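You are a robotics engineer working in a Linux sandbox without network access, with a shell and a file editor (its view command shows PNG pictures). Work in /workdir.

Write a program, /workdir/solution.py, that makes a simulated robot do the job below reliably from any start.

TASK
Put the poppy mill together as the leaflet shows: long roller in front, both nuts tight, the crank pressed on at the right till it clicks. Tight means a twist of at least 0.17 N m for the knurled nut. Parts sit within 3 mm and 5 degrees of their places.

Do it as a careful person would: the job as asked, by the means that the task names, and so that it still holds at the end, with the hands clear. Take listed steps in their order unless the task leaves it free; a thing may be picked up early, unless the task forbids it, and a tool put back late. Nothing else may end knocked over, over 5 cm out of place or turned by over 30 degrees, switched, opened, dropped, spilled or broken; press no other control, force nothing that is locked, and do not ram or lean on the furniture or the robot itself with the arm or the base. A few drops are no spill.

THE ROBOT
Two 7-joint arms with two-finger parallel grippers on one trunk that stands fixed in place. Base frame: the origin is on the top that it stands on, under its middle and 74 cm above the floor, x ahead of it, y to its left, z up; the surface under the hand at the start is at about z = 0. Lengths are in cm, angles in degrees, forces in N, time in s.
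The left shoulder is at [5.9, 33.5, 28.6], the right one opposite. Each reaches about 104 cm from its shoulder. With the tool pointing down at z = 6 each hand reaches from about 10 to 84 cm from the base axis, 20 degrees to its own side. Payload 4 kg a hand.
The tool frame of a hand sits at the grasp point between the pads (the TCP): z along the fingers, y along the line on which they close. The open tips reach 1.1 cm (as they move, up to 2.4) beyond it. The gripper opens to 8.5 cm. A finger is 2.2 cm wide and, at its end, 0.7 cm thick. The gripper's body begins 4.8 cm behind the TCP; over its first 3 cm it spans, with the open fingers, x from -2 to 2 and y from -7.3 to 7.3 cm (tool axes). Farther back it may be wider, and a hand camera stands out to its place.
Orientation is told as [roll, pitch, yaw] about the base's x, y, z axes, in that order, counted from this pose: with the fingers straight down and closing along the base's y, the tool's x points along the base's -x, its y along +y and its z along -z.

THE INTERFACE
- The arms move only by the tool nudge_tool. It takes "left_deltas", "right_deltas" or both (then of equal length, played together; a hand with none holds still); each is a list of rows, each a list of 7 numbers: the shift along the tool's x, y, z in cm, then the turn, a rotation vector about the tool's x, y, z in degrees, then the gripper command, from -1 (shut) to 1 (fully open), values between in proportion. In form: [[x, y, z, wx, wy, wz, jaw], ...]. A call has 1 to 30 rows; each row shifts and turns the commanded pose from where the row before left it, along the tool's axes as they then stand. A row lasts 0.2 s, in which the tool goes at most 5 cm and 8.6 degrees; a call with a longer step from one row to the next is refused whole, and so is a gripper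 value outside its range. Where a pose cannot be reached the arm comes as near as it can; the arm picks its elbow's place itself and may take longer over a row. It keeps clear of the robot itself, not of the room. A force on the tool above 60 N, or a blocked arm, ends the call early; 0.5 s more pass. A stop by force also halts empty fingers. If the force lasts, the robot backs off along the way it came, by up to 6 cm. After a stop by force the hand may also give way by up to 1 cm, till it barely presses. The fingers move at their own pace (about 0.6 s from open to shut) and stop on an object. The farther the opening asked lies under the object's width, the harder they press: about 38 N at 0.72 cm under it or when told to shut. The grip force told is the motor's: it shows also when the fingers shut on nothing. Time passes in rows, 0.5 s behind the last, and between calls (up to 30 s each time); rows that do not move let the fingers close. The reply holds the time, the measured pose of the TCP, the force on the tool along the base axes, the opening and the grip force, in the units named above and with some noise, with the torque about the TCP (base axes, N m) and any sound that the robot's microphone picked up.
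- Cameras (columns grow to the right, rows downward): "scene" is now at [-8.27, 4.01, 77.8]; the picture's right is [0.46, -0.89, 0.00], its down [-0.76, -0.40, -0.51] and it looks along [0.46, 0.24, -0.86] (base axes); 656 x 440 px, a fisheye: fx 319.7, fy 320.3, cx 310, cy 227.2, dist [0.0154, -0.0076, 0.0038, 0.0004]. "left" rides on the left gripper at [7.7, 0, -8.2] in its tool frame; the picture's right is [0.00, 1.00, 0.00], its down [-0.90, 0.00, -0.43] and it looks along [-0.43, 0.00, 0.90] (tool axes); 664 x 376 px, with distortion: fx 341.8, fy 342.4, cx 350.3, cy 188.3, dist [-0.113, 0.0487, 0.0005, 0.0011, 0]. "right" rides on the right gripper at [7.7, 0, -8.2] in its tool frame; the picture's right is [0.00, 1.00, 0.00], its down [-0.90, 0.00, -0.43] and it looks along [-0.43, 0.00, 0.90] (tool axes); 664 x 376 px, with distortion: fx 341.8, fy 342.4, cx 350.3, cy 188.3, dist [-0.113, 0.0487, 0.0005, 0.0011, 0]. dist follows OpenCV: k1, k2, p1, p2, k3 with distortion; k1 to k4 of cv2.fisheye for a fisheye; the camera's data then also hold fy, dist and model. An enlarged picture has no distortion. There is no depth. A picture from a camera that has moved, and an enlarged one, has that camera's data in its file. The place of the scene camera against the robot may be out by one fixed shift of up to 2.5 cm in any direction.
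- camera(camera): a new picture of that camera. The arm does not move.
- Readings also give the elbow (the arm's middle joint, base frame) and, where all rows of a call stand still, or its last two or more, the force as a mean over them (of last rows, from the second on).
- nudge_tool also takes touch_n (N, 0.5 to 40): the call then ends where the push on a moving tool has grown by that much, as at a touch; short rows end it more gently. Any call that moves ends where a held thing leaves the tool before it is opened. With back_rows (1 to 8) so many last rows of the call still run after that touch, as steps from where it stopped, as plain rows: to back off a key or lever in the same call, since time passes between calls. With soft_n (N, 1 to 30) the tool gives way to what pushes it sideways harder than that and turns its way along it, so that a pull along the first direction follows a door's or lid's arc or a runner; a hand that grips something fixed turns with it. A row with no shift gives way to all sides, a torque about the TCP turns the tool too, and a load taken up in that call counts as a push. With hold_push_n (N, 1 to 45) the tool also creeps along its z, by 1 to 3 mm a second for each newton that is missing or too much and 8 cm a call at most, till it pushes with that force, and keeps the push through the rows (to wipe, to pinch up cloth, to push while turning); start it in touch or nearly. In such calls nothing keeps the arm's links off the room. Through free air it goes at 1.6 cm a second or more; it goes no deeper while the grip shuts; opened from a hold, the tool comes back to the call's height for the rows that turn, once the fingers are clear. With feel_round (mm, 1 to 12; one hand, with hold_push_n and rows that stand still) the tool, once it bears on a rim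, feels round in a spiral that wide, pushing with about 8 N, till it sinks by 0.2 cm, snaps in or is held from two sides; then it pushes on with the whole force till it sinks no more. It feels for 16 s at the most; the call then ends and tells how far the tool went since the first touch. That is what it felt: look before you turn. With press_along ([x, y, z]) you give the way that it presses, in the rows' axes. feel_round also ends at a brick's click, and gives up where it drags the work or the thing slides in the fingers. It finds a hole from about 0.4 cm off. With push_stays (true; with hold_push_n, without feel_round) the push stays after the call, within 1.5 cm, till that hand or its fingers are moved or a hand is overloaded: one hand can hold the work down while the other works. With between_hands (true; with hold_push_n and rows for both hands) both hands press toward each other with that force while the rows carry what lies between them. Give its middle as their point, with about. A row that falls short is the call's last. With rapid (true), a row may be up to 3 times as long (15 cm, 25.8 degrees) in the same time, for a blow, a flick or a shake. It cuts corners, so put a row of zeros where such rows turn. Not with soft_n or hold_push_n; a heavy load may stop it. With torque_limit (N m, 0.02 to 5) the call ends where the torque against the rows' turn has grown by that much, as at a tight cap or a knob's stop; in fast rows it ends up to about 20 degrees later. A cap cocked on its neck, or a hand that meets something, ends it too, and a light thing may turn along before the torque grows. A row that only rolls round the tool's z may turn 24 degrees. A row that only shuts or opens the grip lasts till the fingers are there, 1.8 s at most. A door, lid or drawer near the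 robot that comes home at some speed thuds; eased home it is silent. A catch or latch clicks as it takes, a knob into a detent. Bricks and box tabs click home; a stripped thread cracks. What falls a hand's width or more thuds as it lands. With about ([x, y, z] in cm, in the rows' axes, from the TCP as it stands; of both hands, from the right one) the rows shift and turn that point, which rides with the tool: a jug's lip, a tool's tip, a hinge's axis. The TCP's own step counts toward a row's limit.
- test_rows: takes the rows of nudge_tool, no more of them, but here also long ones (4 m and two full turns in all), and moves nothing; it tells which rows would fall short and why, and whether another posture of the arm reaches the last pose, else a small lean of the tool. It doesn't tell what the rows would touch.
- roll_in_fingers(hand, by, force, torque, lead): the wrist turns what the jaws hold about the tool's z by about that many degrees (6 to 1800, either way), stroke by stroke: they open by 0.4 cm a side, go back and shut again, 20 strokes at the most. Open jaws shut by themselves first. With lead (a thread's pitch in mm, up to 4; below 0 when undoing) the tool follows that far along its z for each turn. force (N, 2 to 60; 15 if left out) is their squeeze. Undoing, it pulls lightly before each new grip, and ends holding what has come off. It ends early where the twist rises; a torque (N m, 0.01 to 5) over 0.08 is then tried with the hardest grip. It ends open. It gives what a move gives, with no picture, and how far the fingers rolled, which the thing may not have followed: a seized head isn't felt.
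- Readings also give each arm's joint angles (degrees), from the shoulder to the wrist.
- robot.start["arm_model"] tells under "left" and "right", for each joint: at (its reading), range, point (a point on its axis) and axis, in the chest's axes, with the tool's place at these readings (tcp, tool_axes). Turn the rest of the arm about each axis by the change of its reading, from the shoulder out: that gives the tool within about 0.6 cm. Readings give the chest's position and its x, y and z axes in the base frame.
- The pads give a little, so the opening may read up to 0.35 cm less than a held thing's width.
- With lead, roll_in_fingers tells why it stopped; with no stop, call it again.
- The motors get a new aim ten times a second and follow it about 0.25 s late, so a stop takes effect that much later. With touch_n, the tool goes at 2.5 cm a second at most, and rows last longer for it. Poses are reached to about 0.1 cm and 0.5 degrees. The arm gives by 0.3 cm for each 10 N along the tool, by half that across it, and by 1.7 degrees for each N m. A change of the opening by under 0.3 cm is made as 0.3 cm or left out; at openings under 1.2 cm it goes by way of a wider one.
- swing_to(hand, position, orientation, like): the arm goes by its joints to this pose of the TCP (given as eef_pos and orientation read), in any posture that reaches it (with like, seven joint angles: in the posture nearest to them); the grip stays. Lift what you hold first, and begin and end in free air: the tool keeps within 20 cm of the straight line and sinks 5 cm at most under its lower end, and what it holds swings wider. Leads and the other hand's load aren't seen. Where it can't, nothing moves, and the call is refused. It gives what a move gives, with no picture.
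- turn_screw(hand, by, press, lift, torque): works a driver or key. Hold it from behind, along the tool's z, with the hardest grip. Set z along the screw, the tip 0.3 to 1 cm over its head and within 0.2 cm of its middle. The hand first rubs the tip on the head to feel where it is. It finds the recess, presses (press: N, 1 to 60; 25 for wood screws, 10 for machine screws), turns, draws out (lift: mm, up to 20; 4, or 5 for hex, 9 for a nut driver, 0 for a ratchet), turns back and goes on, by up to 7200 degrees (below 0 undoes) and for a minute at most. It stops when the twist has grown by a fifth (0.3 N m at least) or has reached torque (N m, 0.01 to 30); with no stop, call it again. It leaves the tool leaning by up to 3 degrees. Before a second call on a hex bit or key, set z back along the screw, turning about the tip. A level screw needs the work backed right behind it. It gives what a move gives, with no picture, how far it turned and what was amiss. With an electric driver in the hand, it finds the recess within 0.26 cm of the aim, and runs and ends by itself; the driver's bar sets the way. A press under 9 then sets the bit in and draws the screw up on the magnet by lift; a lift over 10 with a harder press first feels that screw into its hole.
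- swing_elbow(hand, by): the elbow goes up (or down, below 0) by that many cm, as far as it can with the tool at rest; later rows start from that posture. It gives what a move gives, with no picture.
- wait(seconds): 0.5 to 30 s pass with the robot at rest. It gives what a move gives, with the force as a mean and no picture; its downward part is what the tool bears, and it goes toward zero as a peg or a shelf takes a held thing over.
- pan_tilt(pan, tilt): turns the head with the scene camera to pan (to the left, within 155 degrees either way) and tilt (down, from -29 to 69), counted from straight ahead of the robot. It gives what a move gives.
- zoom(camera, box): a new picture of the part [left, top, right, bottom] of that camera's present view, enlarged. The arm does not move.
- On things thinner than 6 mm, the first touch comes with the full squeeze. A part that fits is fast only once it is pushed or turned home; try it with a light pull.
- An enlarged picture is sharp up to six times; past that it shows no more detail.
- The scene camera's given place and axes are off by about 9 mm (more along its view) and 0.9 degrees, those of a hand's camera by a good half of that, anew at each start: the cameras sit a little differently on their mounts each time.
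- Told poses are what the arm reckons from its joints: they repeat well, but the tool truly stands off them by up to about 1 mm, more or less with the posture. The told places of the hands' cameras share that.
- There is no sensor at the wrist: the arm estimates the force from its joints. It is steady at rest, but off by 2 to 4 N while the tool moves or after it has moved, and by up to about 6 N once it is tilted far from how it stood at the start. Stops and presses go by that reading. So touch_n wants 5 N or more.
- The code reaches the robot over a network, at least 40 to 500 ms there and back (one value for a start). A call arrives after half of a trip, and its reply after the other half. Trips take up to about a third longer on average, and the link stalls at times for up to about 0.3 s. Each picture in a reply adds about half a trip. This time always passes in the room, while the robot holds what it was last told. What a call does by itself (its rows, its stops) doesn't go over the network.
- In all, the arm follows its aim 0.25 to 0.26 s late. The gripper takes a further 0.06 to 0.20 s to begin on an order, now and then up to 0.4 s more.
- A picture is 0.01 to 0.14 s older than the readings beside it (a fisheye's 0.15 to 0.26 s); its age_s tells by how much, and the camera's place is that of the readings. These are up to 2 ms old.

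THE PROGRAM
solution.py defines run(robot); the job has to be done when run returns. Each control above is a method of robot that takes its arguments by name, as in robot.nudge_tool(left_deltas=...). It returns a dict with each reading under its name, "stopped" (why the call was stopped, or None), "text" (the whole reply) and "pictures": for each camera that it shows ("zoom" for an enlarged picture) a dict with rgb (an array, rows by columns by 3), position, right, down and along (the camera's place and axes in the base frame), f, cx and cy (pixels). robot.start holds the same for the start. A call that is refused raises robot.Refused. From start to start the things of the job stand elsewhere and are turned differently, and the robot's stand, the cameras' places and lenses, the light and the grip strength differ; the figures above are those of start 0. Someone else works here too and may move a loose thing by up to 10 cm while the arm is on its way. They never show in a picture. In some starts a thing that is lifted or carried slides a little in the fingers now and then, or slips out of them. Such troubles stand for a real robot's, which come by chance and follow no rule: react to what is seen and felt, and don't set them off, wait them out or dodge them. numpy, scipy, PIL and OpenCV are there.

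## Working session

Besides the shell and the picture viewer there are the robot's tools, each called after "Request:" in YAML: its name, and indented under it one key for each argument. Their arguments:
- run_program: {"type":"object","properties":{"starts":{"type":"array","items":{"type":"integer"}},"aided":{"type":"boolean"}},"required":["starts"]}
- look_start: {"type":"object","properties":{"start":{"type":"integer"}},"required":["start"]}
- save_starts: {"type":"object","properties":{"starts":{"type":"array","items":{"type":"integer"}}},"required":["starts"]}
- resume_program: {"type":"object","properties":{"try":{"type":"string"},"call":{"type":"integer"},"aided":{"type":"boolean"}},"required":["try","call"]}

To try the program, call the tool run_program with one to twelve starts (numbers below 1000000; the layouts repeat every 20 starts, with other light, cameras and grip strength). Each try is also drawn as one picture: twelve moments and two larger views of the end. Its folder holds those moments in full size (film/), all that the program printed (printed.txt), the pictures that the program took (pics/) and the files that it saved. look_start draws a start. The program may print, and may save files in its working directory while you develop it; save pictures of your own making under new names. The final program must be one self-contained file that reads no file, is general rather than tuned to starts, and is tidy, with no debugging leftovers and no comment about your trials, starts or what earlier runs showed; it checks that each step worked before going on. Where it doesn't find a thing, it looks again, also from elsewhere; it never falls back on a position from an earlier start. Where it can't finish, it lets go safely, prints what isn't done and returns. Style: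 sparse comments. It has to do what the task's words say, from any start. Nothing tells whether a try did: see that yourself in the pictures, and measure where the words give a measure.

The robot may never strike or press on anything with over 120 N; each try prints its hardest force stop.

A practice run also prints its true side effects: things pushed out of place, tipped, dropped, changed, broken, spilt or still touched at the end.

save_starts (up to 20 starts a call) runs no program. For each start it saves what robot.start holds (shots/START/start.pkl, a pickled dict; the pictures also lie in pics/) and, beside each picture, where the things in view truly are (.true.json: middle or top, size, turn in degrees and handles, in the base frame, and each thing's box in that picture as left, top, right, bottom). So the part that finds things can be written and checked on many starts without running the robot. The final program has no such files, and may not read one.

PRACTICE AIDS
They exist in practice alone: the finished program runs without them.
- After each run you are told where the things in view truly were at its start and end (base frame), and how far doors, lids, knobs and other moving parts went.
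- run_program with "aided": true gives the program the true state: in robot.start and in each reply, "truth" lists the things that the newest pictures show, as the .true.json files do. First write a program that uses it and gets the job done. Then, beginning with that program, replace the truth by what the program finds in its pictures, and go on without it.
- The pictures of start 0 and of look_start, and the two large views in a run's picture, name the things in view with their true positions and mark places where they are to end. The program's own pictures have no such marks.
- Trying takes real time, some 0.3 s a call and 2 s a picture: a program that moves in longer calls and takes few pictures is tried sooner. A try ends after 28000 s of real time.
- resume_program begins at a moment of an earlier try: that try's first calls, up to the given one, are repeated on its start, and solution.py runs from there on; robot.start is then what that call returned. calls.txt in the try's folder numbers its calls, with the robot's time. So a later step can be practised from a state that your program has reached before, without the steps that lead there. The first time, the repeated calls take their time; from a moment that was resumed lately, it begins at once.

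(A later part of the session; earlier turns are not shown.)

```bash
cd /workdir; cat src/c_vision.py
```

```text
# ---------------------------------------------------------------- pictures

# Brightness, redness and blueness against the table's, as logarithms: least and most.
COLOURS = {
    "table": ((-0.9, 0.6), (-0.12, 0.14), (-0.08, 0.07)),
    "wood": ((-0.9, 0.7), (0.42, 0.78), (-0.5, -0.17)),
    "walnut": ((-1.9, 0.1), (0.37, 0.85), (-0.43, -0.03)),
    "brass": ((-1.2, 0.6), (0.15, 0.8), (-1.3, -0.42)),
    "black": ((-1.8, -0.05), (0.11, 0.47), (-0.12, 0.1)),
    "red": ((-1.3, 0.3), (0.8, 1.7), (-0.18, 0.05)),
    "stone": ((-0.7, 0.7), (0.27, 0.54), (-0.2, 0.03)),
    "paper": ((-0.3, 1.0), (0.23, 0.5), (-0.2, 0.03)),
    "steel": ((-1.5, 0.9), (0.0, 0.55), (-0.24, 0.05)),
    "glare": ((0.55, 2.0), (0.15, 0.6), (-1.3, 0.03)),
}
SHINY = ("brass", "steel")
ON_TABLE = (1, 1, 0.05, 0.01, 0.01, 8)
Match = collections.namedtuple("Match", "score share spots")


class Guess:
    """A pose, and by how much it may be off along and about its parent's axes."""

    def __init__(self, T, spread):
        self.T, self.prior, self.spread = T.copy(), T.copy(), np.array(spread, float)

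    def offset(self):
        return np.r_[self.T[:3, 3] - self.prior[:3, 3], turn_of(self.T @ inv(self.prior))]

    def move(self, step):
        self.T = pose(self.T[:3, 3] + step[:3], step[3:]) @ at(*-self.T[:3, 3]) @ self.T


class Camera:
    def __init__(self, name, spread):
        self.name, self.fix, self.table = name, Guess(np.eye(4), spread), None


def told_pose(picture):
    T = at(*picture["position"])
    T[:3, :3] = Rotation.from_matrix(np.array([picture[k] for k in ("right", "down", "along")]).T).as_matrix()
    return T


def lookup(image, uv):
    uv = np.ascontiguousarray(uv, np.float32)
    return cv2.remap(image, uv, None, cv2.INTER_LINEAR, borderMode=cv2.BORDER_REPLICATE).astype(np.float32)


class View:
    def __init__(self, picture, camera, tool=None):
        self.rgb, self.camera, self.tool, self.told = picture["rgb"], camera, tool, told_pose(picture)
        self.f, self.centre = picture["f"], np.array([picture["cx"], picture["cy"]])
        self.values, self.maps = (self.rgb.astype(np.uint16) + 12) * 200, {}
        sparse = np.log(self.values[::5, ::5]).reshape(-1, 3)
        green = (sparse[:, 1] > sparse[:, 0] + 0.14) & (sparse[:, 2] > sparse[:, 0] + 0.05)
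        if green.mean() > 0.2 or camera.table is None:
            camera.table = np.median(sparse[green] if green.any() else sparse, axis=0)
        self.table = camera.table

    @property
    def T(self):
        return self.told @ self.camera.fix.T

    def pixels(self, q):
        return q[..., :2] / np.maximum(q[..., 2:], 0.1) * self.f + self.centre

    def project(self, points):
        return self.pixels(apply(inv(self.T), points))

    def holds(self, uv):
        return np.all((uv > 4) & (uv < np.array(self.rgb.shape[1::-1]) - 5), axis=-1)

    def smooth(self, sigma):
        if ("smooth", sigma) not in self.maps:
            self.maps["smooth", sigma] = cv2.GaussianBlur(self.values, (0, 0), sigma)
        return self.maps["smooth", sigma]

    def noise(self):
        rows = self.smooth(0.75)[::3].astype(np.float32)
        return np.median(np.linalg.norm(rows[:, 2::3] - rows[:, :-2:3], axis=2)) / 2.2

    def logs(self):
        return (np.log(plane) - level for plane, level in zip(cv2.split(self.smooth(1.2)), self.table))

    def chance(self, colour):
        """How well each pixel goes with a colour, from 0 to 255."""
        if colour not in self.maps:
            r, g, b = self.logs()
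            off = sum((np.maximum(np.maximum(low - t, t - high), 0) / soft) ** 2
                      for t, (low, high), soft in zip(((r + g + b) / 3, r - g, b - g), COLOURS[colour], (0.2, 0.05, 0.04)))
            self.maps[colour] = (255.5 * np.exp(-off / 2)).astype(np.uint8)
            if colour in SHINY:
                self.maps[colour] = np.maximum(self.maps[colour], self.chance("glare") // 5 * 4)
        return self.maps[colour]

    def grain(self, sigma):
        """Cosine and sine of twice the edges' normal, spread out by sigma pixels."""
        if "grain" not in self.maps:
            xx = yy = xy = 0
            for plane in self.logs():
                x, y = (cv2.Sobel(plane, cv2.CV_32F, *d, scale=1 / 8) for d in ((1, 0), (0, 1)))
                xx, yy, xy = xx + x * x, yy + y * y, xy + x * y
            self.maps["grain"] = np.dstack([xx - yy, 2 * xy]) / (xx + yy + 0.03 ** 2)[..., None]
        spread = cv2.GaussianBlur(self.maps["grain"], (0, 0), sigma)
        spread /= np.maximum(np.hypot(spread[..., 0], spread[..., 1]), min(1, 1.5 / sigma))[..., None]
        return spread

    def sees(self, points, others):
        eye = self.T[:3, 3]
        seen = self.holds(self.project(points))
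        for shape, T in others:
            if seen.any():
                seen[seen] = ~shape.hides(apply(inv(T), eye), apply(inv(T), points[seen]))
        return seen

    def edge_spots(self, shape, T, others, step):
        """Spots on the part's edges that are in sight and the edges' ways there, in its own frame."""
        a, b, share = shape.outline(apply(inv(T), self.T[:3, 3]), step)
        span = shape.verts[b] - shape.verts[a]
        spots = shape.verts[a] + span * share[:, None]
        seen = self.sees(apply(T, spots), [(shape, T)] + others)
        return spots[seen], unit(span[seen])

    def skin_spots(self, shape, T, others, step):
        spots, faces = shape.skin(step)
        seen = self.sees(apply(T, spots), [(shape, T)] + others)
        rays = unit(apply(inv(T), self.T[:3, 3]) - spots[seen])
        weight = np.maximum(np.sum(rays * shape.normals[faces[seen]], 1), 1e-3)
        return spots[seen], shape.colours[faces[seen]], weight

    def normals(self, M, spots, ways):
        q = apply(M, spots)
        uv = self.pixels(q)
        along = unit(self.pixels(apply(M, spots + 0.01 * ways)) - uv)
        return q, uv, along[:, ::-1] * [1, -1]

    def edges_near(self, uv, normal, sigma):
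        """How far along each normal the picture's edges lie, and how strong they are."""
        step = max(0.5, sigma / 4)
        offsets = np.arange(-np.ceil(3 * sigma / step) - 2, np.ceil(3 * sigma / step) + 3) * step
        blur = max(0.75, round(sigma / 2.5) / 2)
        lines = uv[:, None] + offsets[:, None] * normal[:, None]
        along = normal[:, None, ::-1] * [2, -2]
        profile = sum(lookup(self.smooth(blur), lines + k * along) for k in (-1, 0, 1))
        profile /= profile.mean(1, keepdims=True)
        slope = np.linalg.norm(profile[:, 2:] - profile[:, :-2], axis=2) / (2 * step) * max(1, blur)
        left, mid, right = slope[:, :-2], slope[:, 1:-1], slope[:, 2:]
        peak = (mid > left) & (mid >= right)
        where = offsets[2:-2] + step * peak * 0.5 * (left - right) / np.minimum(left - 2 * mid + right, -1e-9)
        return where, peak * mid


def adjust(terms, free, widths):
    """Moves the free guesses till the models' edges lie on the pictures'.
    A term is a view, a shape, its guess, whether the hand holds it, and what may hide it."""
    slot = {id(guess): np.arange(6 * k, 6 * k + 6) for k, guess in enumerate(free)}
    firm = np.concatenate([guess.spread ** -2.0 for guess in free])
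    for width in widths:
        spots = [view.edge_spots(shape, (view.tool if held else np.eye(4)) @ guess.T, others, shape.radius / 25)
                 for view, shape, guess, held, others in terms]
        for _ in range(3):
            H, g = np.diag(firm), -firm * np.concatenate([guess.offset() for guess in free])
            for (view, _, guess, held, _), (P, ways) in zip(terms, spots):
                if len(P) < 8:
                    continue
                parent = inv(view.T) @ (view.tool if held else np.eye(4))
                q, uv, normal = view.normals(parent @ guess.T, P, ways)
                sigma = max(1.2, width * view.f / np.median(q[:, 2]))
                where, slope = view.edges_near(uv, normal, sigma)
                pull = slope ** 2.5 / (slope ** 2 + 0.05 ** 2) * np.exp(-0.5 * (where / sigma) ** 2)
                total = pull.sum(1)
                miss = (pull * where).sum(1) / (total + 1e-9)
                weight = total / (total + 0.1) / (2 * sigma) ** 2
                G = np.c_[normal, -np.sum(normal * q[:, :2], 1) / q[:, 2]] * view.f / q[:, 2:]
                Gp = G @ parent[:3, :3]
                blocks = [(guess, np.c_[Gp, np.radians(np.cross(P @ guess.T[:3, :3].T, Gp))]),
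                          (view.camera.fix, -np.c_[G, np.radians(np.cross(q, G))])]
                blocks = [(slot[id(owner)], J) for owner, J in blocks if id(owner) in slot]
                k, J = np.concatenate([b[0] for b in blocks]), np.hstack([b[1] for b in blocks])
                H[np.ix_(k, k)] += J.T @ (J * weight[:, None])
                g[k] += J.T @ (weight * miss)
            step = 1.4 * np.linalg.solve(H, g)
            for guess in free:
                guess.move(step[slot[id(guess)]])


def match(view, shape, T, others):
    """How well the picture shows the shape there, from 0 to 1, and how much of it is in sight."""
    P, ways = view.edge_spots(shape, T, others, shape.radius / 25)
    spots, colours, weight = view.skin_spots(shape, T, others, shape.radius / 12)
    if len(P) < 12 or len(spots) < 6:
        return Match(0.0, 0.0, 0)
    q, uv, normal = view.normals(inv(view.T) @ T, P, ways)
    sigma = max(1.2, 0.006 * shape.radius * view.f / np.median(q[:, 2]))
    where, slope = view.edges_near(uv, normal, sigma)
    faint = np.hypot(0.015, 2 * view.noise / lookup(view.smooth(3), uv[:, None]).mean(2))
    edges = np.max(slope ** 2 / (slope ** 2 + faint ** 2) * np.exp(-0.5 * (where / sigma) ** 2), axis=1).mean()
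    uv = view.project(apply(T, spots))[None]
    tint = sum(np.sum((weight * lookup(view.chance(c), uv)[0])[colours == c]) for c in set(colours)) / weight.sum() / 255
    whole = len(shape.outline(apply(inv(T), view.T[:3, 3]), shape.radius / 25)[0])
    bare = max(len(view.edge_spots(shape, T, [], shape.radius / 25)[0]), 0.4 * whole)
    return Match(float(edges * tint), len(P) / bare, len(P))


def cover_mask(view, others):
    mask = np.zeros(view.rgb.shape[:2], np.uint8)
    for shape, T in others:
        q = apply(inv(view.T) @ T, shape.verts)
        for tri in view.pixels(q)[shape.tris[(q[shape.tris, 2] > 1).all(1)]]:
            cv2.fillConvexPoly(mask, np.round(tri).astype(np.int32), 1)
    return cv2.dilate(mask, np.ones((5, 5), np.uint8)) > 0


def search(view, kind, lies, area, others, most=7, turn=10):
    """Likely poses of a part that lies on the table; area tells for points whether it may be there."""
    shape, C = kind.shape, view.T
    step = np.clip(shape.radius / 10, 0.35, 1.5)
    grid = np.stack(np.meshgrid(np.arange(-10, 100, step), np.arange(-75, 75, step), [0.0]), -1).reshape(-1, 3)
    grid = grid[area(grid)]
    middle = grid + [0, 0, apply(lies[0], shape.middle)[2]]
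    uv = view.project(middle)
    inside = view.holds(uv)
    if not inside.any():
        return []
    grid, uv = grid[inside], uv[inside].astype(int)
    distance = np.median(apply(inv(C), middle[inside])[:, 2])
    scale, free = view.f / distance, ~cover_mask(view, others)
    tints = {c: view.chance(c) * free for c in set(shape.colours)}
    if "steel" in tints:
        tints["steel"] = np.minimum(tints["steel"], 255 - view.chance("table"))
    side = int(shape.radius * scale) | 1
    grid = grid[cv2.blur(tints[kind.colour], (side, side))[uv[:, 1], uv[:, 0]] > 18]
    grain = view.grain(0.6 * step * scale)
    grain[~free] = 0
    for tint in tints.values():
        tint[~free] = 75
    tiles = np.floor(grid[:, :2] / (distance / 4)) @ [1, 1000]
    found = []
    for tile in np.unique(tiles):
        spots = grid[tiles == tile]
        centre = spots[np.argmin(np.linalg.norm(spots - spots.mean(0), axis=1))]
        moves = ((spots - centre) @ C[:3, :3])[:, None].astype(np.float32)
        for lie in lies:
            turns = kind.turns if abs(lie[2, 2]) > 0.99 else 1
            for yaw in np.arange(0, 360 / turns, turn if turns < 10 else 360):
                T = at(*centre) @ rot_z(yaw) @ lie
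                P, ways = view.edge_spots(shape, T, [], shape.radius / 6)
                S, colours, weight = view.skin_spots(shape, T, [], shape.radius / 6)
                if len(P) < 8 or len(S) < 4:
                    continue
                q, _, normal = view.normals(inv(C) @ T, P, ways)
                double = np.c_[normal[:, 0] ** 2 - normal[:, 1] ** 2, 2 * normal[:, 0] * normal[:, 1]]
                score = lookup(grain, view.pixels(q + moves)).reshape(len(spots), -1) @ double.ravel() / len(P)
                for c in set(colours):
                    mine = colours == c
                    q = apply(inv(C) @ T, S[mine])
                    score += 0.6 / 255 * lookup(tints[c], view.pixels(q + moves)) @ weight[mine] / weight.sum()
                for _ in range(2):
                    k = np.argmax(score)
                    found.append((score[k], shifted(T, spots[k] - centre)))
                    score[np.linalg.norm(spots - spots[k], axis=1) < shape.radius] = -1
    best = []
    for score, T in sorted(found, key=lambda f: -f[0])[:200]:
        if len(best) < most and all(d > 3 * step or a > 25 for d, a in (apart(T, other) for other in best)):
            best.append(T)
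    return best


def settle(looks, shape, T, spread, wide=1.0):
    """Fits a shape to some views, each with what hides things in it: weight of evidence, score, share seen, pose."""
    guess = Guess(T, spread)
    widths = np.clip(shape.radius / 10, 0.35, 1.5) * np.array([0.9 * wide, 0.5 * wide, 0.3, 0.15])
    adjust([(view, shape, guess, False, others) for view, others in looks], [guess], widths)
    score, share, spots = np.array([match(view, shape, guess.T, others) for view, others in looks]).T
    return (score - 0.33) @ spots, score @ share / (share.sum() + 1e-9), share.mean(), guess.T


def find(view, kind, lies, area, others, spread=ON_TABLE):
    """The best match of a part on the table: score, pose."""
    fits = [settle([(view, others)], kind.shape, T, spread) for T in search(view, kind, lies, area, others)]
    return max([(score * min(1, share / 0.6), T) for _, score, share, T in fits], key=lambda f: f[0], default=(0.0, None))


def mosaic(raw, zooms, f=800.0, size=(1640, 1180), centre=(820, 640)):
    """One picture without distortion from the fisheye's and its enlarged parts."""
    lens = np.array([[raw["f"], 0, raw["cx"]], [0, raw["fy"], raw["cy"]], [0, 0, 1]])
    flat = np.array([[f, 0, centre[0]], [0, f, centre[1]], [0, 0, 1]])
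    rgb = cv2.fisheye.undistortImage(raw["rgb"], lens, np.array(raw["dist"]), Knew=flat, new_size=size)
    for zoom in zooms:
        k = f / zoom["f"]
        warp = np.array([[k, 0, centre[0] - k * zoom["cx"]], [0, k, centre[1] - k * zoom["cy"]]])
        cv2.warpAffine(zoom["rgb"], warp, size, rgb, cv2.INTER_LINEAR, cv2.BORDER_TRANSPARENT)
    return {**raw, "rgb": rgb, "f": f, "cx": centre[0], "cy": centre[1]}
```

```bash
cd /workdir; cat src/d_arm.py
```

```text
# ---------------------------------------------------------------- the arms

DOWN = rot_y(180)
SHUT = 0.0


class Trouble(Exception):
    """A step didn't go as it should."""


def dot(a, b):
    return np.sum(a * b, -1)


def angle_about(axis, a, b):
    return np.degrees(np.arctan2(dot(np.cross(a, b), axis), dot(a, b)))


def tilt_of(T):
    return np.degrees(np.arccos(np.clip(-T[..., 2, 2], -1, 1)))


def pointing(start, end):
    return pose(start, Rotation.align_vectors(end - start, Z)[0].as_rotvec(degrees=True))


def line(A, B, step=2.0, turn=6.0):
    """Poses on the straight way from A to B, without A."""
    distance, angle = apart(A, B)
    n = int(max(distance / step, angle / turn)) + 1
    shift, spin = (B[:3, 3] - A[:3, 3]) / n, turn_of(inv(A) @ B) / n
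    return [shifted(A @ pose(turn=spin * k), shift * k) for k in range(1, n + 1)]


class Arm:
    def __init__(self, robot, side):
        self.robot, self.side = robot, side
        joints = robot.start["arm_model"][side]["point"]
        self.shoulder = np.array([joints[0][0], joints[0][1], joints[1][2]]) + robot.start["chest position"]
        self.outward = np.sign(self.shoulder[1])
        self.read(robot.start)
        self.asked, self.held, self.hold, self.way_out = self.opening, None, None, []
        self.parked = self.slipped = False
        self.camera = Camera(side, [0.5] * 3 + [0.5] * 3)
        self.lens = robot.start["pictures"][side]
        self.mount = inv(self.T) @ told_pose(self.lens)

    def read(self, reply):
        value = {key: np.array(reply[f"{self.side}_{key}"], float)
                 for key in ("eef_pos", "orientation", "opening", "elbow", "joint angles")}
        self.T = at(*value["eef_pos"])
        self.T[:3, :3] = Rotation.from_euler("xyz", value["orientation"], degrees=True).as_matrix() @ DOWN[:3, :3]
        self.opening, self.elbow, self.joints = float(value["opening"]), value["elbow"], value["joint angles"]
        return reply

    def links(self, wrist, tool):
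        """With the elbow up: its place, the wrist's axis, and how far the joints are from their limits."""
        span = wrist - self.shoulder
        reach, out = np.linalg.norm(span, axis=-1), unit(span)
        across = unit(np.cross(Z, out))
        foot = ((UPPER_ARM ** 2 - FOREARM ** 2 + reach ** 2) / (2 * reach))[..., None]
        elbow = self.shoulder + out * foot + np.cross(out, across) * np.sqrt(np.maximum(UPPER_ARM ** 2 - foot ** 2, 0))
        fore = unit(wrist - elbow)
        hinge = unit(np.cross(fore, tool))
        bend = np.degrees(np.arccos(np.clip(dot(fore, tool), -1, 1)))
        lean = np.degrees(np.arcsin(np.clip(dot(elbow - self.shoulder, np.cross(across, Z)) / UPPER_ARM, -1, 1)))
        play = [3 * (reach - 25.5), 4 * (72.5 - reach), 3 * (lean - 5), 114 - bend, bend - 8, 150 - np.abs(angle_about(fore, across, hinge))]
        return elbow, hinge, np.min(play, axis=0)

    def posture(self, T):
        """Elbow, wrist, the hand's roll and the play left to the joints' limits, for one pose or many."""
        tool = T[..., :3, 2]
        wrist = T[..., :3, 3] - WRIST * tool
        elbow, hinge, play = self.links(wrist, tool)
        roll = angle_about(tool, hinge, T[..., :3, 1]) % 360
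        return elbow, wrist, roll, np.minimum(play, 160 - np.abs(roll - 180))

    def settings(self, T):
        """The wrist's bearing, distance and height from the shoulder, the tool's direction, the hand's roll."""
        _, wrist, roll, _ = self.posture(T)
        x, y, _ = wrist - self.shoulder
        return np.r_[np.arctan2(y, x), np.hypot(x, y), wrist[2], T[:3, 2], roll]

    def pose_for(self, settings):
        s = np.asarray(settings, float)
        wrist = np.stack([self.shoulder[0] + s[..., 1] * np.cos(s[..., 0]),
                          self.shoulder[1] + s[..., 1] * np.sin(s[..., 0]), s[..., 2]], -1)
        tool, roll = unit(s[..., 3:6]), np.radians(s[..., 6:])
        hinge = self.links(wrist, tool)[1]
        y = hinge * np.cos(roll) + np.cross(tool, hinge) * np.sin(roll)
        T = np.zeros(s.shape[:-1] + (4, 4))
        T[..., :3, :] = np.stack([np.cross(y, tool), y, tool, wrist + WRIST * tool], -1)
        T[..., 3, 3] = 1
        return T

    def sweep(self, A, B, step=3.5, turn=7.5):
        """Poses from A to B round the shoulder, so that the last joint keeps off its stop."""
        a, b = self.settings(A), self.settings(B)
        fine = self.pose_for(np.linspace(a, b, 100))
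        moved = np.linalg.norm(np.diff(fine[:, :3, 3], axis=0), axis=1)
        turned = np.degrees(np.arccos(np.clip((np.sum(fine[:-1, :3, :3] * fine[1:, :3, :3], (1, 2)) - 1) / 2, -1, 1)))
        effort = np.r_[0, np.cumsum(np.maximum(moved / step, turned / turn) + 1e-9)]
        marks = np.linspace(0, effort[-1], int(effort[-1]) + 2)[1:]
        return list(self.pose_for(a + np.interp(marks, effort, np.linspace(0, 1, 100))[:, None] * (b - a)))

    def solids(self):
        wrist = self.T[:3, 3] - WRIST * self.T[:3, 2]
        return [(UPPER_ARM_SHAPE, pointing(self.shoulder, self.elbow)), (FOREARM_SHAPE, pointing(self.elbow, wrist)),
                (hand_shape(round(self.opening, 1)), self.T)]

    def rows(self, path):
        jaw = float(np.clip(self.asked / 4.26 - 1, -1, 1))
        steps = [inv(A) @ B for A, B in zip([self.T] + path, path)]
        return [[*map(float, D[:3, 3]), *map(float, turn_of(D)), jaw] for D in steps]

    def can_follow(self, path):
        keep = np.unique(np.linspace(-1, len(path) - 1, 30).astype(int)[1:].clip(0))
        try:
            reply = self.robot.test_rows(**{f"{self.side}_deltas": self.rows([path[k] for k in keep])})
        except self.robot.Refused:
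            return False
        return not any("fall short" in key for key in reply)

    def nudge(self, path, **options):
        self.parked = False
        reply = self.read(self.robot.nudge_tool(**{f"{self.side}_deltas": self.rows(path)}, **options))
        if self.held and ("left the tool" in (reply["stopped"] or "") or self.opening < 0.03):
            self.slipped = True
            raise Trouble(f"the {self.held} slipped out of the fingers")
        return reply

    def follow(self, path):
        for part in np.array_split(np.arange(len(path)), len(path) // 30 + 1):
            goal, reply = path[part[-1]], self.nudge([path[k] for k in part])
            if not reply["stopped"] and 0.7 < apart(self.T, goal)[0] < 3:
                reply = self.nudge(line(self.T, goal))
            distance, angle = apart(self.T, goal)
            if reply["stopped"] or distance > 1 or angle > 4:
                raise Trouble(f"the {self.side} arm was held up: {reply['stopped'] or 'out of reach'}")

    def straighten(self):
        """With the hand high up and pointing down, brings the arm to the posture that the plans reckon with."""
        bearing, *_, roll = self.settings(self.T)
        like = np.array([-self.outward * np.degrees(bearing), 10, 0, 72, 0, 98, self.outward * (roll - 180)])
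        if np.abs(like - self.joints).max() > 35:
            orientation = Rotation.from_matrix((self.T @ inv(DOWN))[:3, :3]).as_euler("xyz", degrees=True)
            self.read(self.robot.swing_to(hand=self.side, position=self.T[:3, 3].tolist(),
                                          orientation=orientation.tolist(), like=like.tolist()))

    def go(self, T, step=2.0):
        self.follow(line(self.T, T, step))

    def feel(self, T, force=8.0, step=0.4):
        """Goes toward T till it touches something; tells how far short of T it stopped."""
        distance = apart(self.T, T)[0]
        way = unit(T[:3, 3] - self.T[:3, 3])
        self.nudge(line(self.T, T, max(step, distance / 29)), touch_n=force)
        return float(way @ (T[:3, 3] - self.T[:3, 3]))

    def press(self, way, forces):
        """Presses ever harder till something clicks, then eases off; tells whether it did."""
        def push(force, rows):
            return self.nudge([self.T] * rows, hold_push_n=force, press_along=(way @ self.T[:3, :3]).tolist())

        clicked = any(sound in ("snap", "click") for force in forces for sound in re.findall(r"\w+", push(force, 12).get("heard", "")))
        push(6, 8)
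        return clicked

    def roll(self, by, torque):
        """Screws on what is between the fingers; tells whether the twist reached the torque."""
        reply = self.read(self.robot.roll_in_fingers(hand=self.side, by=float(by), torque=torque, lead=10 * PITCH))
        self.asked = self.opening
        return "torque asked" in (reply["stopped"] or "")

    def set_jaws(self, opening):
        self.asked = opening
        self.nudge([self.T])

    def picture(self, points=None):
        """An enlarged picture that takes in the points, or else all that the hand's camera sees."""
        lens = self.lens
        size = np.array(lens["rgb"].shape[1::-1])
        low, high = np.zeros(2), size
        if points is not None:
            q = apply(inv(self.T @ self.mount @ self.camera.fix.T), points)
            rays = np.c_[np.clip(q[:, :2] / np.maximum(q[:, 2:], 1), -1.2, 1.2), np.ones(len(q))]
            matrix = np.array([[lens["f"], 0, lens["cx"]], [0, lens["fy"], lens["cy"]], [0, 0, 1]])
            uv = cv2.projectPoints(rays, np.zeros(3), np.zeros(3), matrix, np.array(lens["dist"], float))[0][:, 0]
            uv = np.clip(uv, 0, size)
            half = size * np.clip(np.max(np.ptp(uv, axis=0) / size), 0.25, 1) / 2
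            middle = np.clip((uv.min(0) + uv.max(0)) / 2, half, size - half)
            low, high = middle - half, middle + half
        shot = self.robot.zoom(camera=self.side, box=[int(round(v)) for v in (*low, *high)])["pictures"]["zoom"]
        self.T = told_pose(shot) @ inv(self.mount)
        return View(shot, self.camera, self.T)


# ---------------------------------------------------------------- keeping clear

FAR = 3.0


def box_gap(points, boxes):
    q = np.c_[points[:, 0], np.abs(points[:, 1]), points[:, 2]]
    low, high = boxes[:, ::2], boxes[:, 1::2]
    q = q[np.all((q > low.min(0) - FAR) & (q < high.max(0) + FAR), axis=1)][:, None].astype(np.float32)
    if not len(q):
        return FAR
    out = np.maximum(np.maximum(low.astype(np.float32) - q, q - high.astype(np.float32)), 0)
    return min(FAR, float(np.sqrt(np.min(np.einsum("ijk,ijk->ij", out, out)))))


class Room:
    """Things, and planes such as the table and the wall, that an arm has to keep clear of."""

    def __init__(self, things, planes):
        self.points = np.vstack([apply(T, shape.cloud) for shape, T in things] + [[0, 0, -99]])
        self.tree, self.planes = cKDTree(self.points), np.array(planes, float).reshape(-1, 4)

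    def plane_gap(self, points):
        return np.min(points @ self.planes[:, :3].T + self.planes[:, 3], initial=99)

    def gap(self, points, radius=0.0):
        points = np.reshape(points, (-1, 3))
        near = self.tree.query(points, distance_upper_bound=FAR + radius)[0].min()
        return min(FAR, near - radius, self.plane_gap(points) - radius)

    def hand_gap(self, T, opening):
        corners = apply(T, hand_shape(round(opening, 1)).corners)
        return min(self.plane_gap(corners), box_gap(apply(inv(T), self.points), hand_boxes(opening)))

    def arm_gap(self, arm, T):
        elbow, wrist, _, _ = arm.posture(T)
        joints = np.vstack([np.linspace(elbow, wrist, 7), wrist + 6 * T[:3, 2]])
        return self.gap(joints, 6.0)

    def whole_gap(self, arm, T):
        gaps = [self.hand_gap(T, max(arm.opening, arm.asked)), self.arm_gap(arm, T)]
        if arm.held:
            gaps.append(self.gap(apply(T @ arm.hold, PARTS[arm.held].shape.cloud[::3])))
        return min(gaps)


def detours(arm, A, B):
    """Ways from A to B as lists of legs, the plain ones first."""
    yield [arm.sweep(A, B)]
    ends = []
    for back, height in itertools.product((0, 8), range(12, 50, 6)):
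        a, b = (shifted(T, Z * max(0, height - T[2, 3])) for T in (A @ at(z=-back), B @ at(z=-back)))
        ends.append((a, b))
        yield [line(A, a, 3), arm.sweep(a, b), line(b, B, 3)]
    random = np.random.default_rng(1)
    for _ in range(80):
        a, b = (ends[random.integers(len(ends))][k] if random.random() < 0.7 else T for k, T in enumerate((A, B)))
        mean = (arm.settings(a) + arm.settings(b)) / 2
        via = arm.pose_for([mean[0] + random.normal(0, 0.4), random.uniform(32, 58), random.uniform(45, 72),
                            *random.normal(-Z, 0.2), np.clip(mean[6] + random.normal(0, 40), 40, 320)])
        yield [line(A, a, 3), arm.sweep(a, via), arm.sweep(via, b), line(b, B, 3)]


def routes(arm, goal, room):
    ends = [(T, 0.6 * room.whole_gap(arm, T) - 0.05, min(0, arm.posture(T)[3] - 1)) for T in (arm.T, goal)]
    for legs in detours(arm, arm.T, goal):
        legs = [leg for leg, A in zip(legs, [arm.T] + [leg[-1] for leg in legs]) if max(apart(A, leg[-1])) > 0.01]
        path = sum(legs, [])
        if path and arm.posture(np.array(path))[3].min() < min(play for _, _, play in ends):
            continue
        needs = [min([2.2] + [gap + 0.15 * np.linalg.norm(T[:2, 3] - E[:2, 3]) + 0.02 * abs(T[2, 3] - E[2, 3])
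                              for E, gap, _ in ends]) for T in path]
        order = sorted(range(len(path)), key=lambda k: k * 0.618 % 1)
        if all(room.whole_gap(arm, path[k]) >= needs[k] for k in order):
            yield legs


def route(arm, goal, room):
    options = itertools.islice(routes(arm, goal, room), 8)
    return next((legs for legs in options if not legs or arm.can_follow(sum(legs, []))), None)
```

```bash
cd /workdir; cat src/e_bench.py
```

```text
# ---------------------------------------------------------------- knowing where things are

GRID = np.stack(np.meshgrid(np.arange(-10, 100, 2.0), np.arange(-74, 75, 2.0), [0.0]), -1).reshape(-1, 3)
TABLE = (0, 0, 1, 0)
FIXTURES = ["body", "leaflet", "rest"]
PLAIN, SURE, HINT = 0.64, 0.48, 0.2
FINE = (0.3, 0.15, 0.07, 0.04)
KNOWN, TUMBLED = (0.07, 0.07, 0.04, 0.05, 0.05, 0.15), (1.5, 1.5, 1.5, 15, 15, 15)


def around(name, T, margin):
    shape = PARTS[name].shape
    return (apply(T, shape.verts)[:, None] + margin * np.r_[np.eye(3), -np.eye(3)]).reshape(-1, 3)


def middle_of(name, T):
    return apply(T, PARTS[name].shape.middle)


def stub_score(looks, T, rollers):
    """How well the views show the long end of an axle on a roller with this pose."""
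    barrels = [(PARTS["short roller"].shape, P) for P in rollers]
    return sum(match(view, AXLE_STUB, T, hiders + barrels).score for view, hiders in looks)


class Bench:
    def __init__(self, robot):
        self.robot = robot
        self.arms = [Arm(robot, side) for side in ("left", "right")]
        self.head = Camera("scene", [1.5] * 3 + [0.7] * 3)
        self.trunk = Shape(POST + [lathe(COLUMN, "paper", at(*arm.shoulder[:2])) for arm in self.arms])
        self.places, self.hints, self.leads, self.fitted, self.walls = {}, {}, {}, [], []
        self.handled, self.trusted, self.random = set(), set(), np.random.default_rng(0)
        self.outline, self.bare, self.seen = None, np.zeros(len(GRID), bool), np.zeros(len(GRID), bool)

    def things(self, *skip):
        return [(PARTS[n].shape, T) for n, T in self.places.items() if n not in skip] + [(self.trunk, np.eye(4))]

    def room(self, arm, *skip):
        others = [solid for other in self.arms if arm and other is not arm for solid in other.solids()]
        return Room(self.things(*skip) + others, [TABLE] + self.walls)

    def hiders(self, arm, *skip):
        held = [(PARTS[arm.held].shape, arm.T @ arm.hold)] if arm.held and arm.held not in skip else []
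        return self.things(*skip) + held + [(hand_shape(round(arm.opening, 1), 6), arm.T)]

    def inside(self, points):
        """How far the points lie inside the table's edge."""
        return -np.max(points[:, :2] @ self.outline[:, :2].T + self.outline[:, 2], axis=1)

    def on_table(self, points):
        return self.inside(points) > -1

    # moving about

    def travel(self, arm, goal):
        legs = route(arm, goal, self.room(arm))
        for leg in legs or []:
            arm.follow(leg)
        return legs is not None

    def park(self, arm):
        roll = np.clip(arm.posture(arm.T)[2], 70, 290)
        for bearing in (45, 32, 20, 5, -10):
            T = arm.pose_for([np.radians(arm.outward * bearing), 38, 72, *-Z, roll])
            if not arm.parked and self.inside(T[None, :3, 3])[0] > 8 and self.travel(arm, T):
                arm.straighten()
                arm.parked = True

    def reach(self, arm, goal):
        for other in self.arms:
            if other is not arm:
                self.park(other)
        return self.travel(arm, goal)

    def move(self, arm, goal):
        if not self.reach(arm, goal):
            raise Trouble(f"the {arm.side} arm finds no clear way")

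    def rise(self, arm):
        """Lifts a hand out of the head's sight and rolls it away from its stop."""
        tool = arm.T[:3, 2]
        roll = angle_about(tool, np.cross(arm.T[:3, 3] - WRIST * tool - arm.elbow, tool), arm.T[:3, 1])
        path = line(arm.T, arm.pose_for([arm.settings(arm.T)[0], 39, 78, *-Z, 70 if roll > 0 else 290]), 4)
        arm.asked = 8.5
        if arm.can_follow(path):
            arm.follow(path)
            arm.straighten()

    def look_at(self, point, distance, arms, roll=None, unlike=()):
        """Brings a hand's camera to where it sees the point; tells which arm, if any."""
        options, room = [], self.room(None)
        for arm, lean, yaw in itertools.product(arms, (0, 20, -20, 40, -40), range(0, 360, 15)):
            lens = rot_z(yaw) @ rot_y(lean) @ DOWN @ arm.mount
            lens[:3, 3] = point - distance * lens[:3, 2]
            T = lens @ inv(arm.mount)
            _, _, its_roll, play = arm.posture(T)
            turn = abs(its_roll - roll) / 30 if roll else abs(its_roll - arm.posture(arm.T)[2]) / 150 + self.random.random()
            if play > 5 and all(lens[:3, 2] @ view.T[:3, 2] < 0.8 for view in unlike):
                options.append((abs(lean) / 20 + turn + 10 / play + apart(arm.T, T)[0] / 50, arm, T, lens[:3, 3]))
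        tried = 0
        for _, arm, T, eye in sorted(options, key=lambda option: option[0]):
            near = point + 3 * unit(eye - point)
            blocked = any(shape.hides(apply(inv(P), eye), apply(inv(P), [near]))[0]
                          for shape, P in self.things() if np.linalg.norm(apply(P, shape.middle) - point) > 2)
            if not blocked and room.whole_gap(arm, T) > 2.5:
                if self.reach(arm, T):
                    return arm
                tried += 1
                if tried == 4:
                    break
        return None

    def look_round(self, point, times, *skip):
        looks = []
        for _ in range(times):
            arm = self.look_at(point, 28, self.arms, unlike=[view for view, _ in looks])
            if arm:
                looks.append((arm.picture(), self.hiders(arm, *skip)))
        return looks

    # finding things

    def head_view(self):
        raw = self.robot.camera(camera="scene")["pictures"]["scene"]
        height, width = raw["rgb"].shape[:2]
        zooms = []
        for down, right in itertools.product((-0.3, 0.13), (-0.5, 0.5, 0)):
            middle = np.array([raw["cx"], raw["cy"]]) + raw["f"] * np.array([right * (0.83 + 0.4 * down), down])
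            half = raw["f"] * (0.31 + 0.15 * down)
            corners = np.clip([*(middle - half), *(middle + half)], 0, [width, height] * 2)
            zooms.append(self.robot.zoom(camera="scene", box=[int(v) for v in corners])["pictures"]["zoom"])
        return View(mosaic(raw, zooms), self.head)

    def note_table(self, view, others):
        uv = view.project(GRID)
        green = lookup(cv2.erode(view.chance("table"), np.ones((7, 7))), uv[None])[0] > 150
        visible = view.sees(GRID + 0.5 * Z, others)
        self.bare[visible] = green[visible]
        self.seen |= visible
        if view.camera is self.head and (green & visible).sum() > 50:
            self.outline = ConvexHull(GRID[green & visible, :2]).equations

    def note_wall(self):
        """The wall stands at the table's edge behind the mill."""
        corners = cv2.boxPoints(cv2.minAreaRect(GRID[self.inside(GRID) > -0.1, :2].astype(np.float32)))
        middles = (corners + np.roll(corners, 1, axis=0)) / 2
        normals = unit(middles - corners.mean(0))
        k = np.argmax(normals @ self.places["body"][:2, 0])
        self.walls = [(*-normals[k], 0, normals[k] @ middles[k])]

    def spot(self, view, name, others, spread=ON_TABLE):
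        """Looks all over the head's picture for a thing that lies as it usually does."""
        kind = PARTS[name]
        score, T = find(view, kind, kind.lies[:kind.usual], self.on_table, others, spread)
        if score > (HINT if name == "leaflet" else SURE if name in FIXTURES or "roller" in name else PLAIN):
            self.places[name] = T
        elif score > HINT:
            self.hints[name] = middle_of(name, T)
        return name in self.places

    def survey(self):
        for arm in self.arms:
            self.rise(arm)
        for pan, tilt in ((0, 62), (35, 55), (-35, 55), (0, 45)):
            self.robot.pan_tilt(pan=pan, tilt=tilt)
            view, arms = self.head_view(), [solid for arm in self.arms for solid in arm.solids()]
            self.note_table(view, arms)
            if self.outline is not None and self.spot(view, "body", self.things() + arms, spread=(1, 1, 1, 0.01, 0.01, 8)):
                break
        else:
            raise Trouble("the mill's body is nowhere to be seen")
        for name in list(PARTS)[1:]:
            self.spot(view, name, self.things() + arms, spread=(1, 1, 1, 0.01, 0.01, 8))
        self.note_wall()
        self.align_head(view, arms, self.calibrate_hands())
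        self.hunt()
        if "long roller" in self.places and "short roller" in self.places:
            self.tell_rollers_apart()

    def calibrate_hands(self):
        """Finds the hands' cameras on their mounts from the body and the pads; tells where the body truly is."""
        shape, body = PARTS["body"].shape, None
        for arm in self.arms:
            terms, pad_terms = [], []
            rolls = (60, 120, 200, 280) if arm.posture(arm.T)[2] < 180 else (300, 240, 160, 80)
            for roll in rolls:
                known = self.places["body"] if body is None else body.T
                if not self.look_at(apply(known, (0, 0, 9)), 27, [arm], roll):
                    continue
                view, hiders = arm.picture(), self.hiders(arm, *self.places)
                if not terms:
                    score, T = find(view, PARTS["body"], [np.eye(4)], lambda p: np.linalg.norm(p - known[:3, 3], axis=1) < 8,
                                    hiders, (1, 1, 1, 1, 1, 8))
                    if score < 0.4:
                        continue
                    guess = Guess(at(*T[:2, 3]) @ rot_z(turn_of(T)[2]), (1, 1, 0.05, 0.01, 0.01, 8))
                    guess.T = T
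                pads, sleeves = pad_shapes(arm.opening)
                terms.append((view, shape, guess, False, hiders))
                pad_terms.append((view, pads, Guess(np.eye(4), np.ones(6)), True, [(sleeves, view.tool)]))
                adjust(terms, [guess, arm.camera.fix], (0.5, 0.25, 0.12))
            if len(terms) < 3:
                raise Trouble(f"the {arm.side} hand's camera doesn't get to see the mill")
            adjust(terms + pad_terms, [guess, arm.camera.fix], (0.1, 0.06, 0.04))
            if min(match(view, shape, guess.T, hiders).score for view, _, _, _, hiders in terms) < 0.45:
                raise Trouble(f"the {arm.side} hand's views of the mill don't agree")
            body = guess
        return at(*body.T[:2, 3]) @ rot_z(turn_of(body.T)[2])

    def align_head(self, view, arms, body):
        """Corrects the head's camera, and what it has shown, by the body's true place."""
        change = body @ inv(self.places["body"])
        self.head.fix.T = inv(view.told) @ change @ view.T
        self.places = {name: change @ T for name, T in self.places.items()}
        guesses = {name: Guess(T, ON_TABLE) for name, T in self.places.items()}
        for name, guess in guesses.items():
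            guess.prior[2, 3] -= min((guess.T[2, 3] - lie[2, 3] for lie in PARTS[name].lies[:PARTS[name].usual]
                                      if np.allclose(lie[2, :3], guess.T[2, :3], atol=0.1)), key=abs)
        terms = [(view, PARTS[n].shape, guess, False, self.things(n) + arms) for n, guess in guesses.items()]
        adjust(terms, [term[2] for term in terms[1:]] + [self.head.fix], (0.5, 0.3, 0.2, 0.12))
        self.places = {name: guess.T for name, guess in guesses.items()}
        self.seen[:], self.bare[:] = False, False
        self.note_table(view, self.things() + arms)
        self.note_wall()

    def tell_rollers_apart(self):
        """Finds which of the rollers' four ends has the long axle."""
        names = ["long roller", "short roller"]
        poses = [self.places[name] for name in names]
        looks = self.look_round((poses[0] + poses[1])[:3, 3] / 2, 2, *names)
        poses = [settle(looks, PARTS["short roller"].shape, T, ON_TABLE)[3] for T in poses]
        ends = [(k, T @ flip) for k, T in enumerate(poses) for flip in PARTS["short roller"].alike[:2]]
        k, T = max(ends, key=lambda end: stub_score(looks, end[1], poses))
        self.places.update({"long roller": T, "short roller": poses[1 - k]})

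    def unseen_views(self):
        """Takes the hands' cameras to where the head's can't see, the likeliest places first."""
        open_to_view = (~self.seen | ~self.bare) & (self.inside(GRID) > 2) & (GRID[:, 0] > 4)
        for shape, T in self.things():
            open_to_view &= cKDTree(apply(T, shape.cloud[shape.cloud[:, 2] < 27])[:, :2]).query(GRID[:, :2])[0] > 1.5
        worth = open_to_view * np.exp(-np.linalg.norm(GRID - self.places["body"][:3, 3], axis=1) / 25)
        groups = cKDTree(GRID).query_ball_point(GRID, 7)
        for _ in range(16):
            if not worth.any():
                return
            best = np.argmax([worth[group].sum() * (worth[k] > 0) for k, group in enumerate(groups)])
            worth[np.linalg.norm(GRID - GRID[best], axis=1) < 3] = 0
            arm = self.look_at(GRID[best] + Z, 30, self.arms)
            if not arm:
                worth[groups[best]] *= 0.2
                continue
            view = arm.picture()
            worth[view.sees(GRID + Z, self.hiders(arm))] *= 0.05
            self.note_table(view, self.hiders(arm))
            yield arm, view

    def missing(self):
        return [name for name in PARTS if name not in self.places and name not in FIXTURES]

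    def lose(self, name, *poses):
        """Forgets a part's place, and keeps the poses near which it may be."""
        known = [self.places.pop(name)] if name in self.places else []
        self.leads[name] = [*poses, *known]

    def lies_of(self, name):
        kind = PARTS[name]
        return kind.lies if name in self.handled or "roller" in name else kind.lies[:kind.usual]

    def candidates(self, looks, name, point, fallen):
        """Poses in which the part may lie near the point, fitted to all the views."""
        kind, reach = PARTS[name], lambda p: (np.linalg.norm(p[:, :2] - point[:2], axis=1) < 18) & self.on_table(p)
        if not fallen:
            starts = [T for (view, hiders), lie in itertools.product(looks, self.lies_of(name))
                      for T in search(view, kind, [lie], reach, hiders, 3)]
            return [settle(looks, kind.shape, T, ON_TABLE) for T in starts + self.leads.get(name, [])]
        things, starts = Room(self.things(), []).tree, list(self.leads.get(name, []))
        for (view, hiders), height in itertools.product(looks, (0.5 * kind.shape.radius, 5, 9.5, 14, 21)):
            def area(p):
                return reach(p) & (things.query(p + height * Z)[0] < kind.shape.radius + 2)

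            found = search(view, kind, [shifted(T, height * Z) for T in kind.slants], area, hiders[-1:], 6, 20)
            starts += [settle([(view, hiders[-1:])], kind.shape, T, TUMBLED, 1.5)[3] for T in found]
        fits = sorted((settle(looks, kind.shape, T, TUMBLED, 2.5) for T in starts), key=lambda fit: -fit[0])
        return fits + [settle(looks, kind.shape, fit[3] @ S, TUMBLED) for fit in fits[:4] for S in (np.eye(4), rot_z(180))]

    def seek(self, name, point, fallen=False):
        """Looks at a place from several sides for a part, and again if it turns up at the pictures' edge."""
        for _ in range(2):
            looks = self.look_round(point, 3 if name in self.handled else 2)
            fits = self.candidates(looks, name, point, False) if looks else []
            if fallen and looks and not any(score > PLAIN and share > 0.5 for _, score, share, _ in fits):
                fits += self.candidates(looks, name, point, True)
            _, score, share, T = max(fits, key=lambda fit: fit[0], default=(0, 0, 0, None))
            if score < 0.4:
                return False
            before, point = point, middle_of(name, T)
            if np.linalg.norm(point - before) < 4 or share > 0.8 and score > 0.62:
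                break
        if score > SURE and share > 0.25:
            if name == "long roller":
                T = max((T, T @ rot_z(180)), key=lambda P: stub_score(looks, P, [P]))
            self.places[name] = T
            self.trusted.add(name)
        return name in self.places

    def hunt(self):
        """Follows up the hints for the parts that have no place, then searches what is hidden from the head."""
        for name in self.missing():
            if name in self.hints:
                self.seek(name, self.hints.pop(name))
            if name not in self.places and self.leads.get(name):
                point = middle_of(name, self.leads[name][0])
                below = Room(self.things(), []).points
                below = below[(np.linalg.norm(below[:, :2] - point[:2], axis=1) < 2) & (below[:, 2] < point[2]), 2]
                self.seek(name, np.r_[point[:2], np.max(below, initial=0) + 1], name in self.handled)
        views = self.unseen_views()
        while self.missing() and (look := next(views, None)):
            hiders = self.hiders(look[0])
            for name in self.missing():
                score, T = find(look[1], PARTS[name], self.lies_of(name), self.on_table, hiders)
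                if score > 0.35:
                    self.seek(name, middle_of(name, T), name in self.handled)

    def find_again(self):
        for arm in self.arms:
            self.park(arm)
        view, arms = self.head_view(), [solid for arm in self.arms for solid in arm.solids()]
        for name, T in list(self.places.items()):
            score, share, _ = match(view, PARTS[name].shape, T, self.things(name) + arms)
            if name not in self.fitted + ["body", "leaflet"] and share > 0.6 and score < 0.3:
                self.lose(name)
        if "rest" not in self.places and not self.spot(view, "rest", self.things() + arms) and "rest" in self.leads:
            self.places["rest"] = self.leads["rest"][0]
        for name in self.missing():
            score, T = find(view, PARTS[name], self.lies_of(name), self.on_table, self.things() + arms)
            if score > 0.35:
                self.hints[name] = middle_of(name, T)
        self.seen[:] = False
        self.note_table(view, self.things() + arms)
        self.hunt()

    def inspect(self, arm, name):
        """Makes sure of a part's place from close by."""
        T, shape, hiders = self.places[name], PARTS[name].shape, self.hiders(arm, name)
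        view = arm.picture(around(name, T, 1.5))
        guess = Guess(T, (1, 1, 0.05, 0.3, 0.3, 8))
        adjust([(view, shape, guess, False, hiders)], [guess], (0.5,) + FINE)
        score, share, _ = match(view, shape, guess.T, hiders)
        as_known = name in self.trusted and apart(T, guess.T)[0] < 0.4
        if score < (0.36 if as_known else 0.52) or share < 0.2:
            self.lose(name)
            raise Trouble(f"the {name} isn't where it was")
        self.places[name] = guess.T
```

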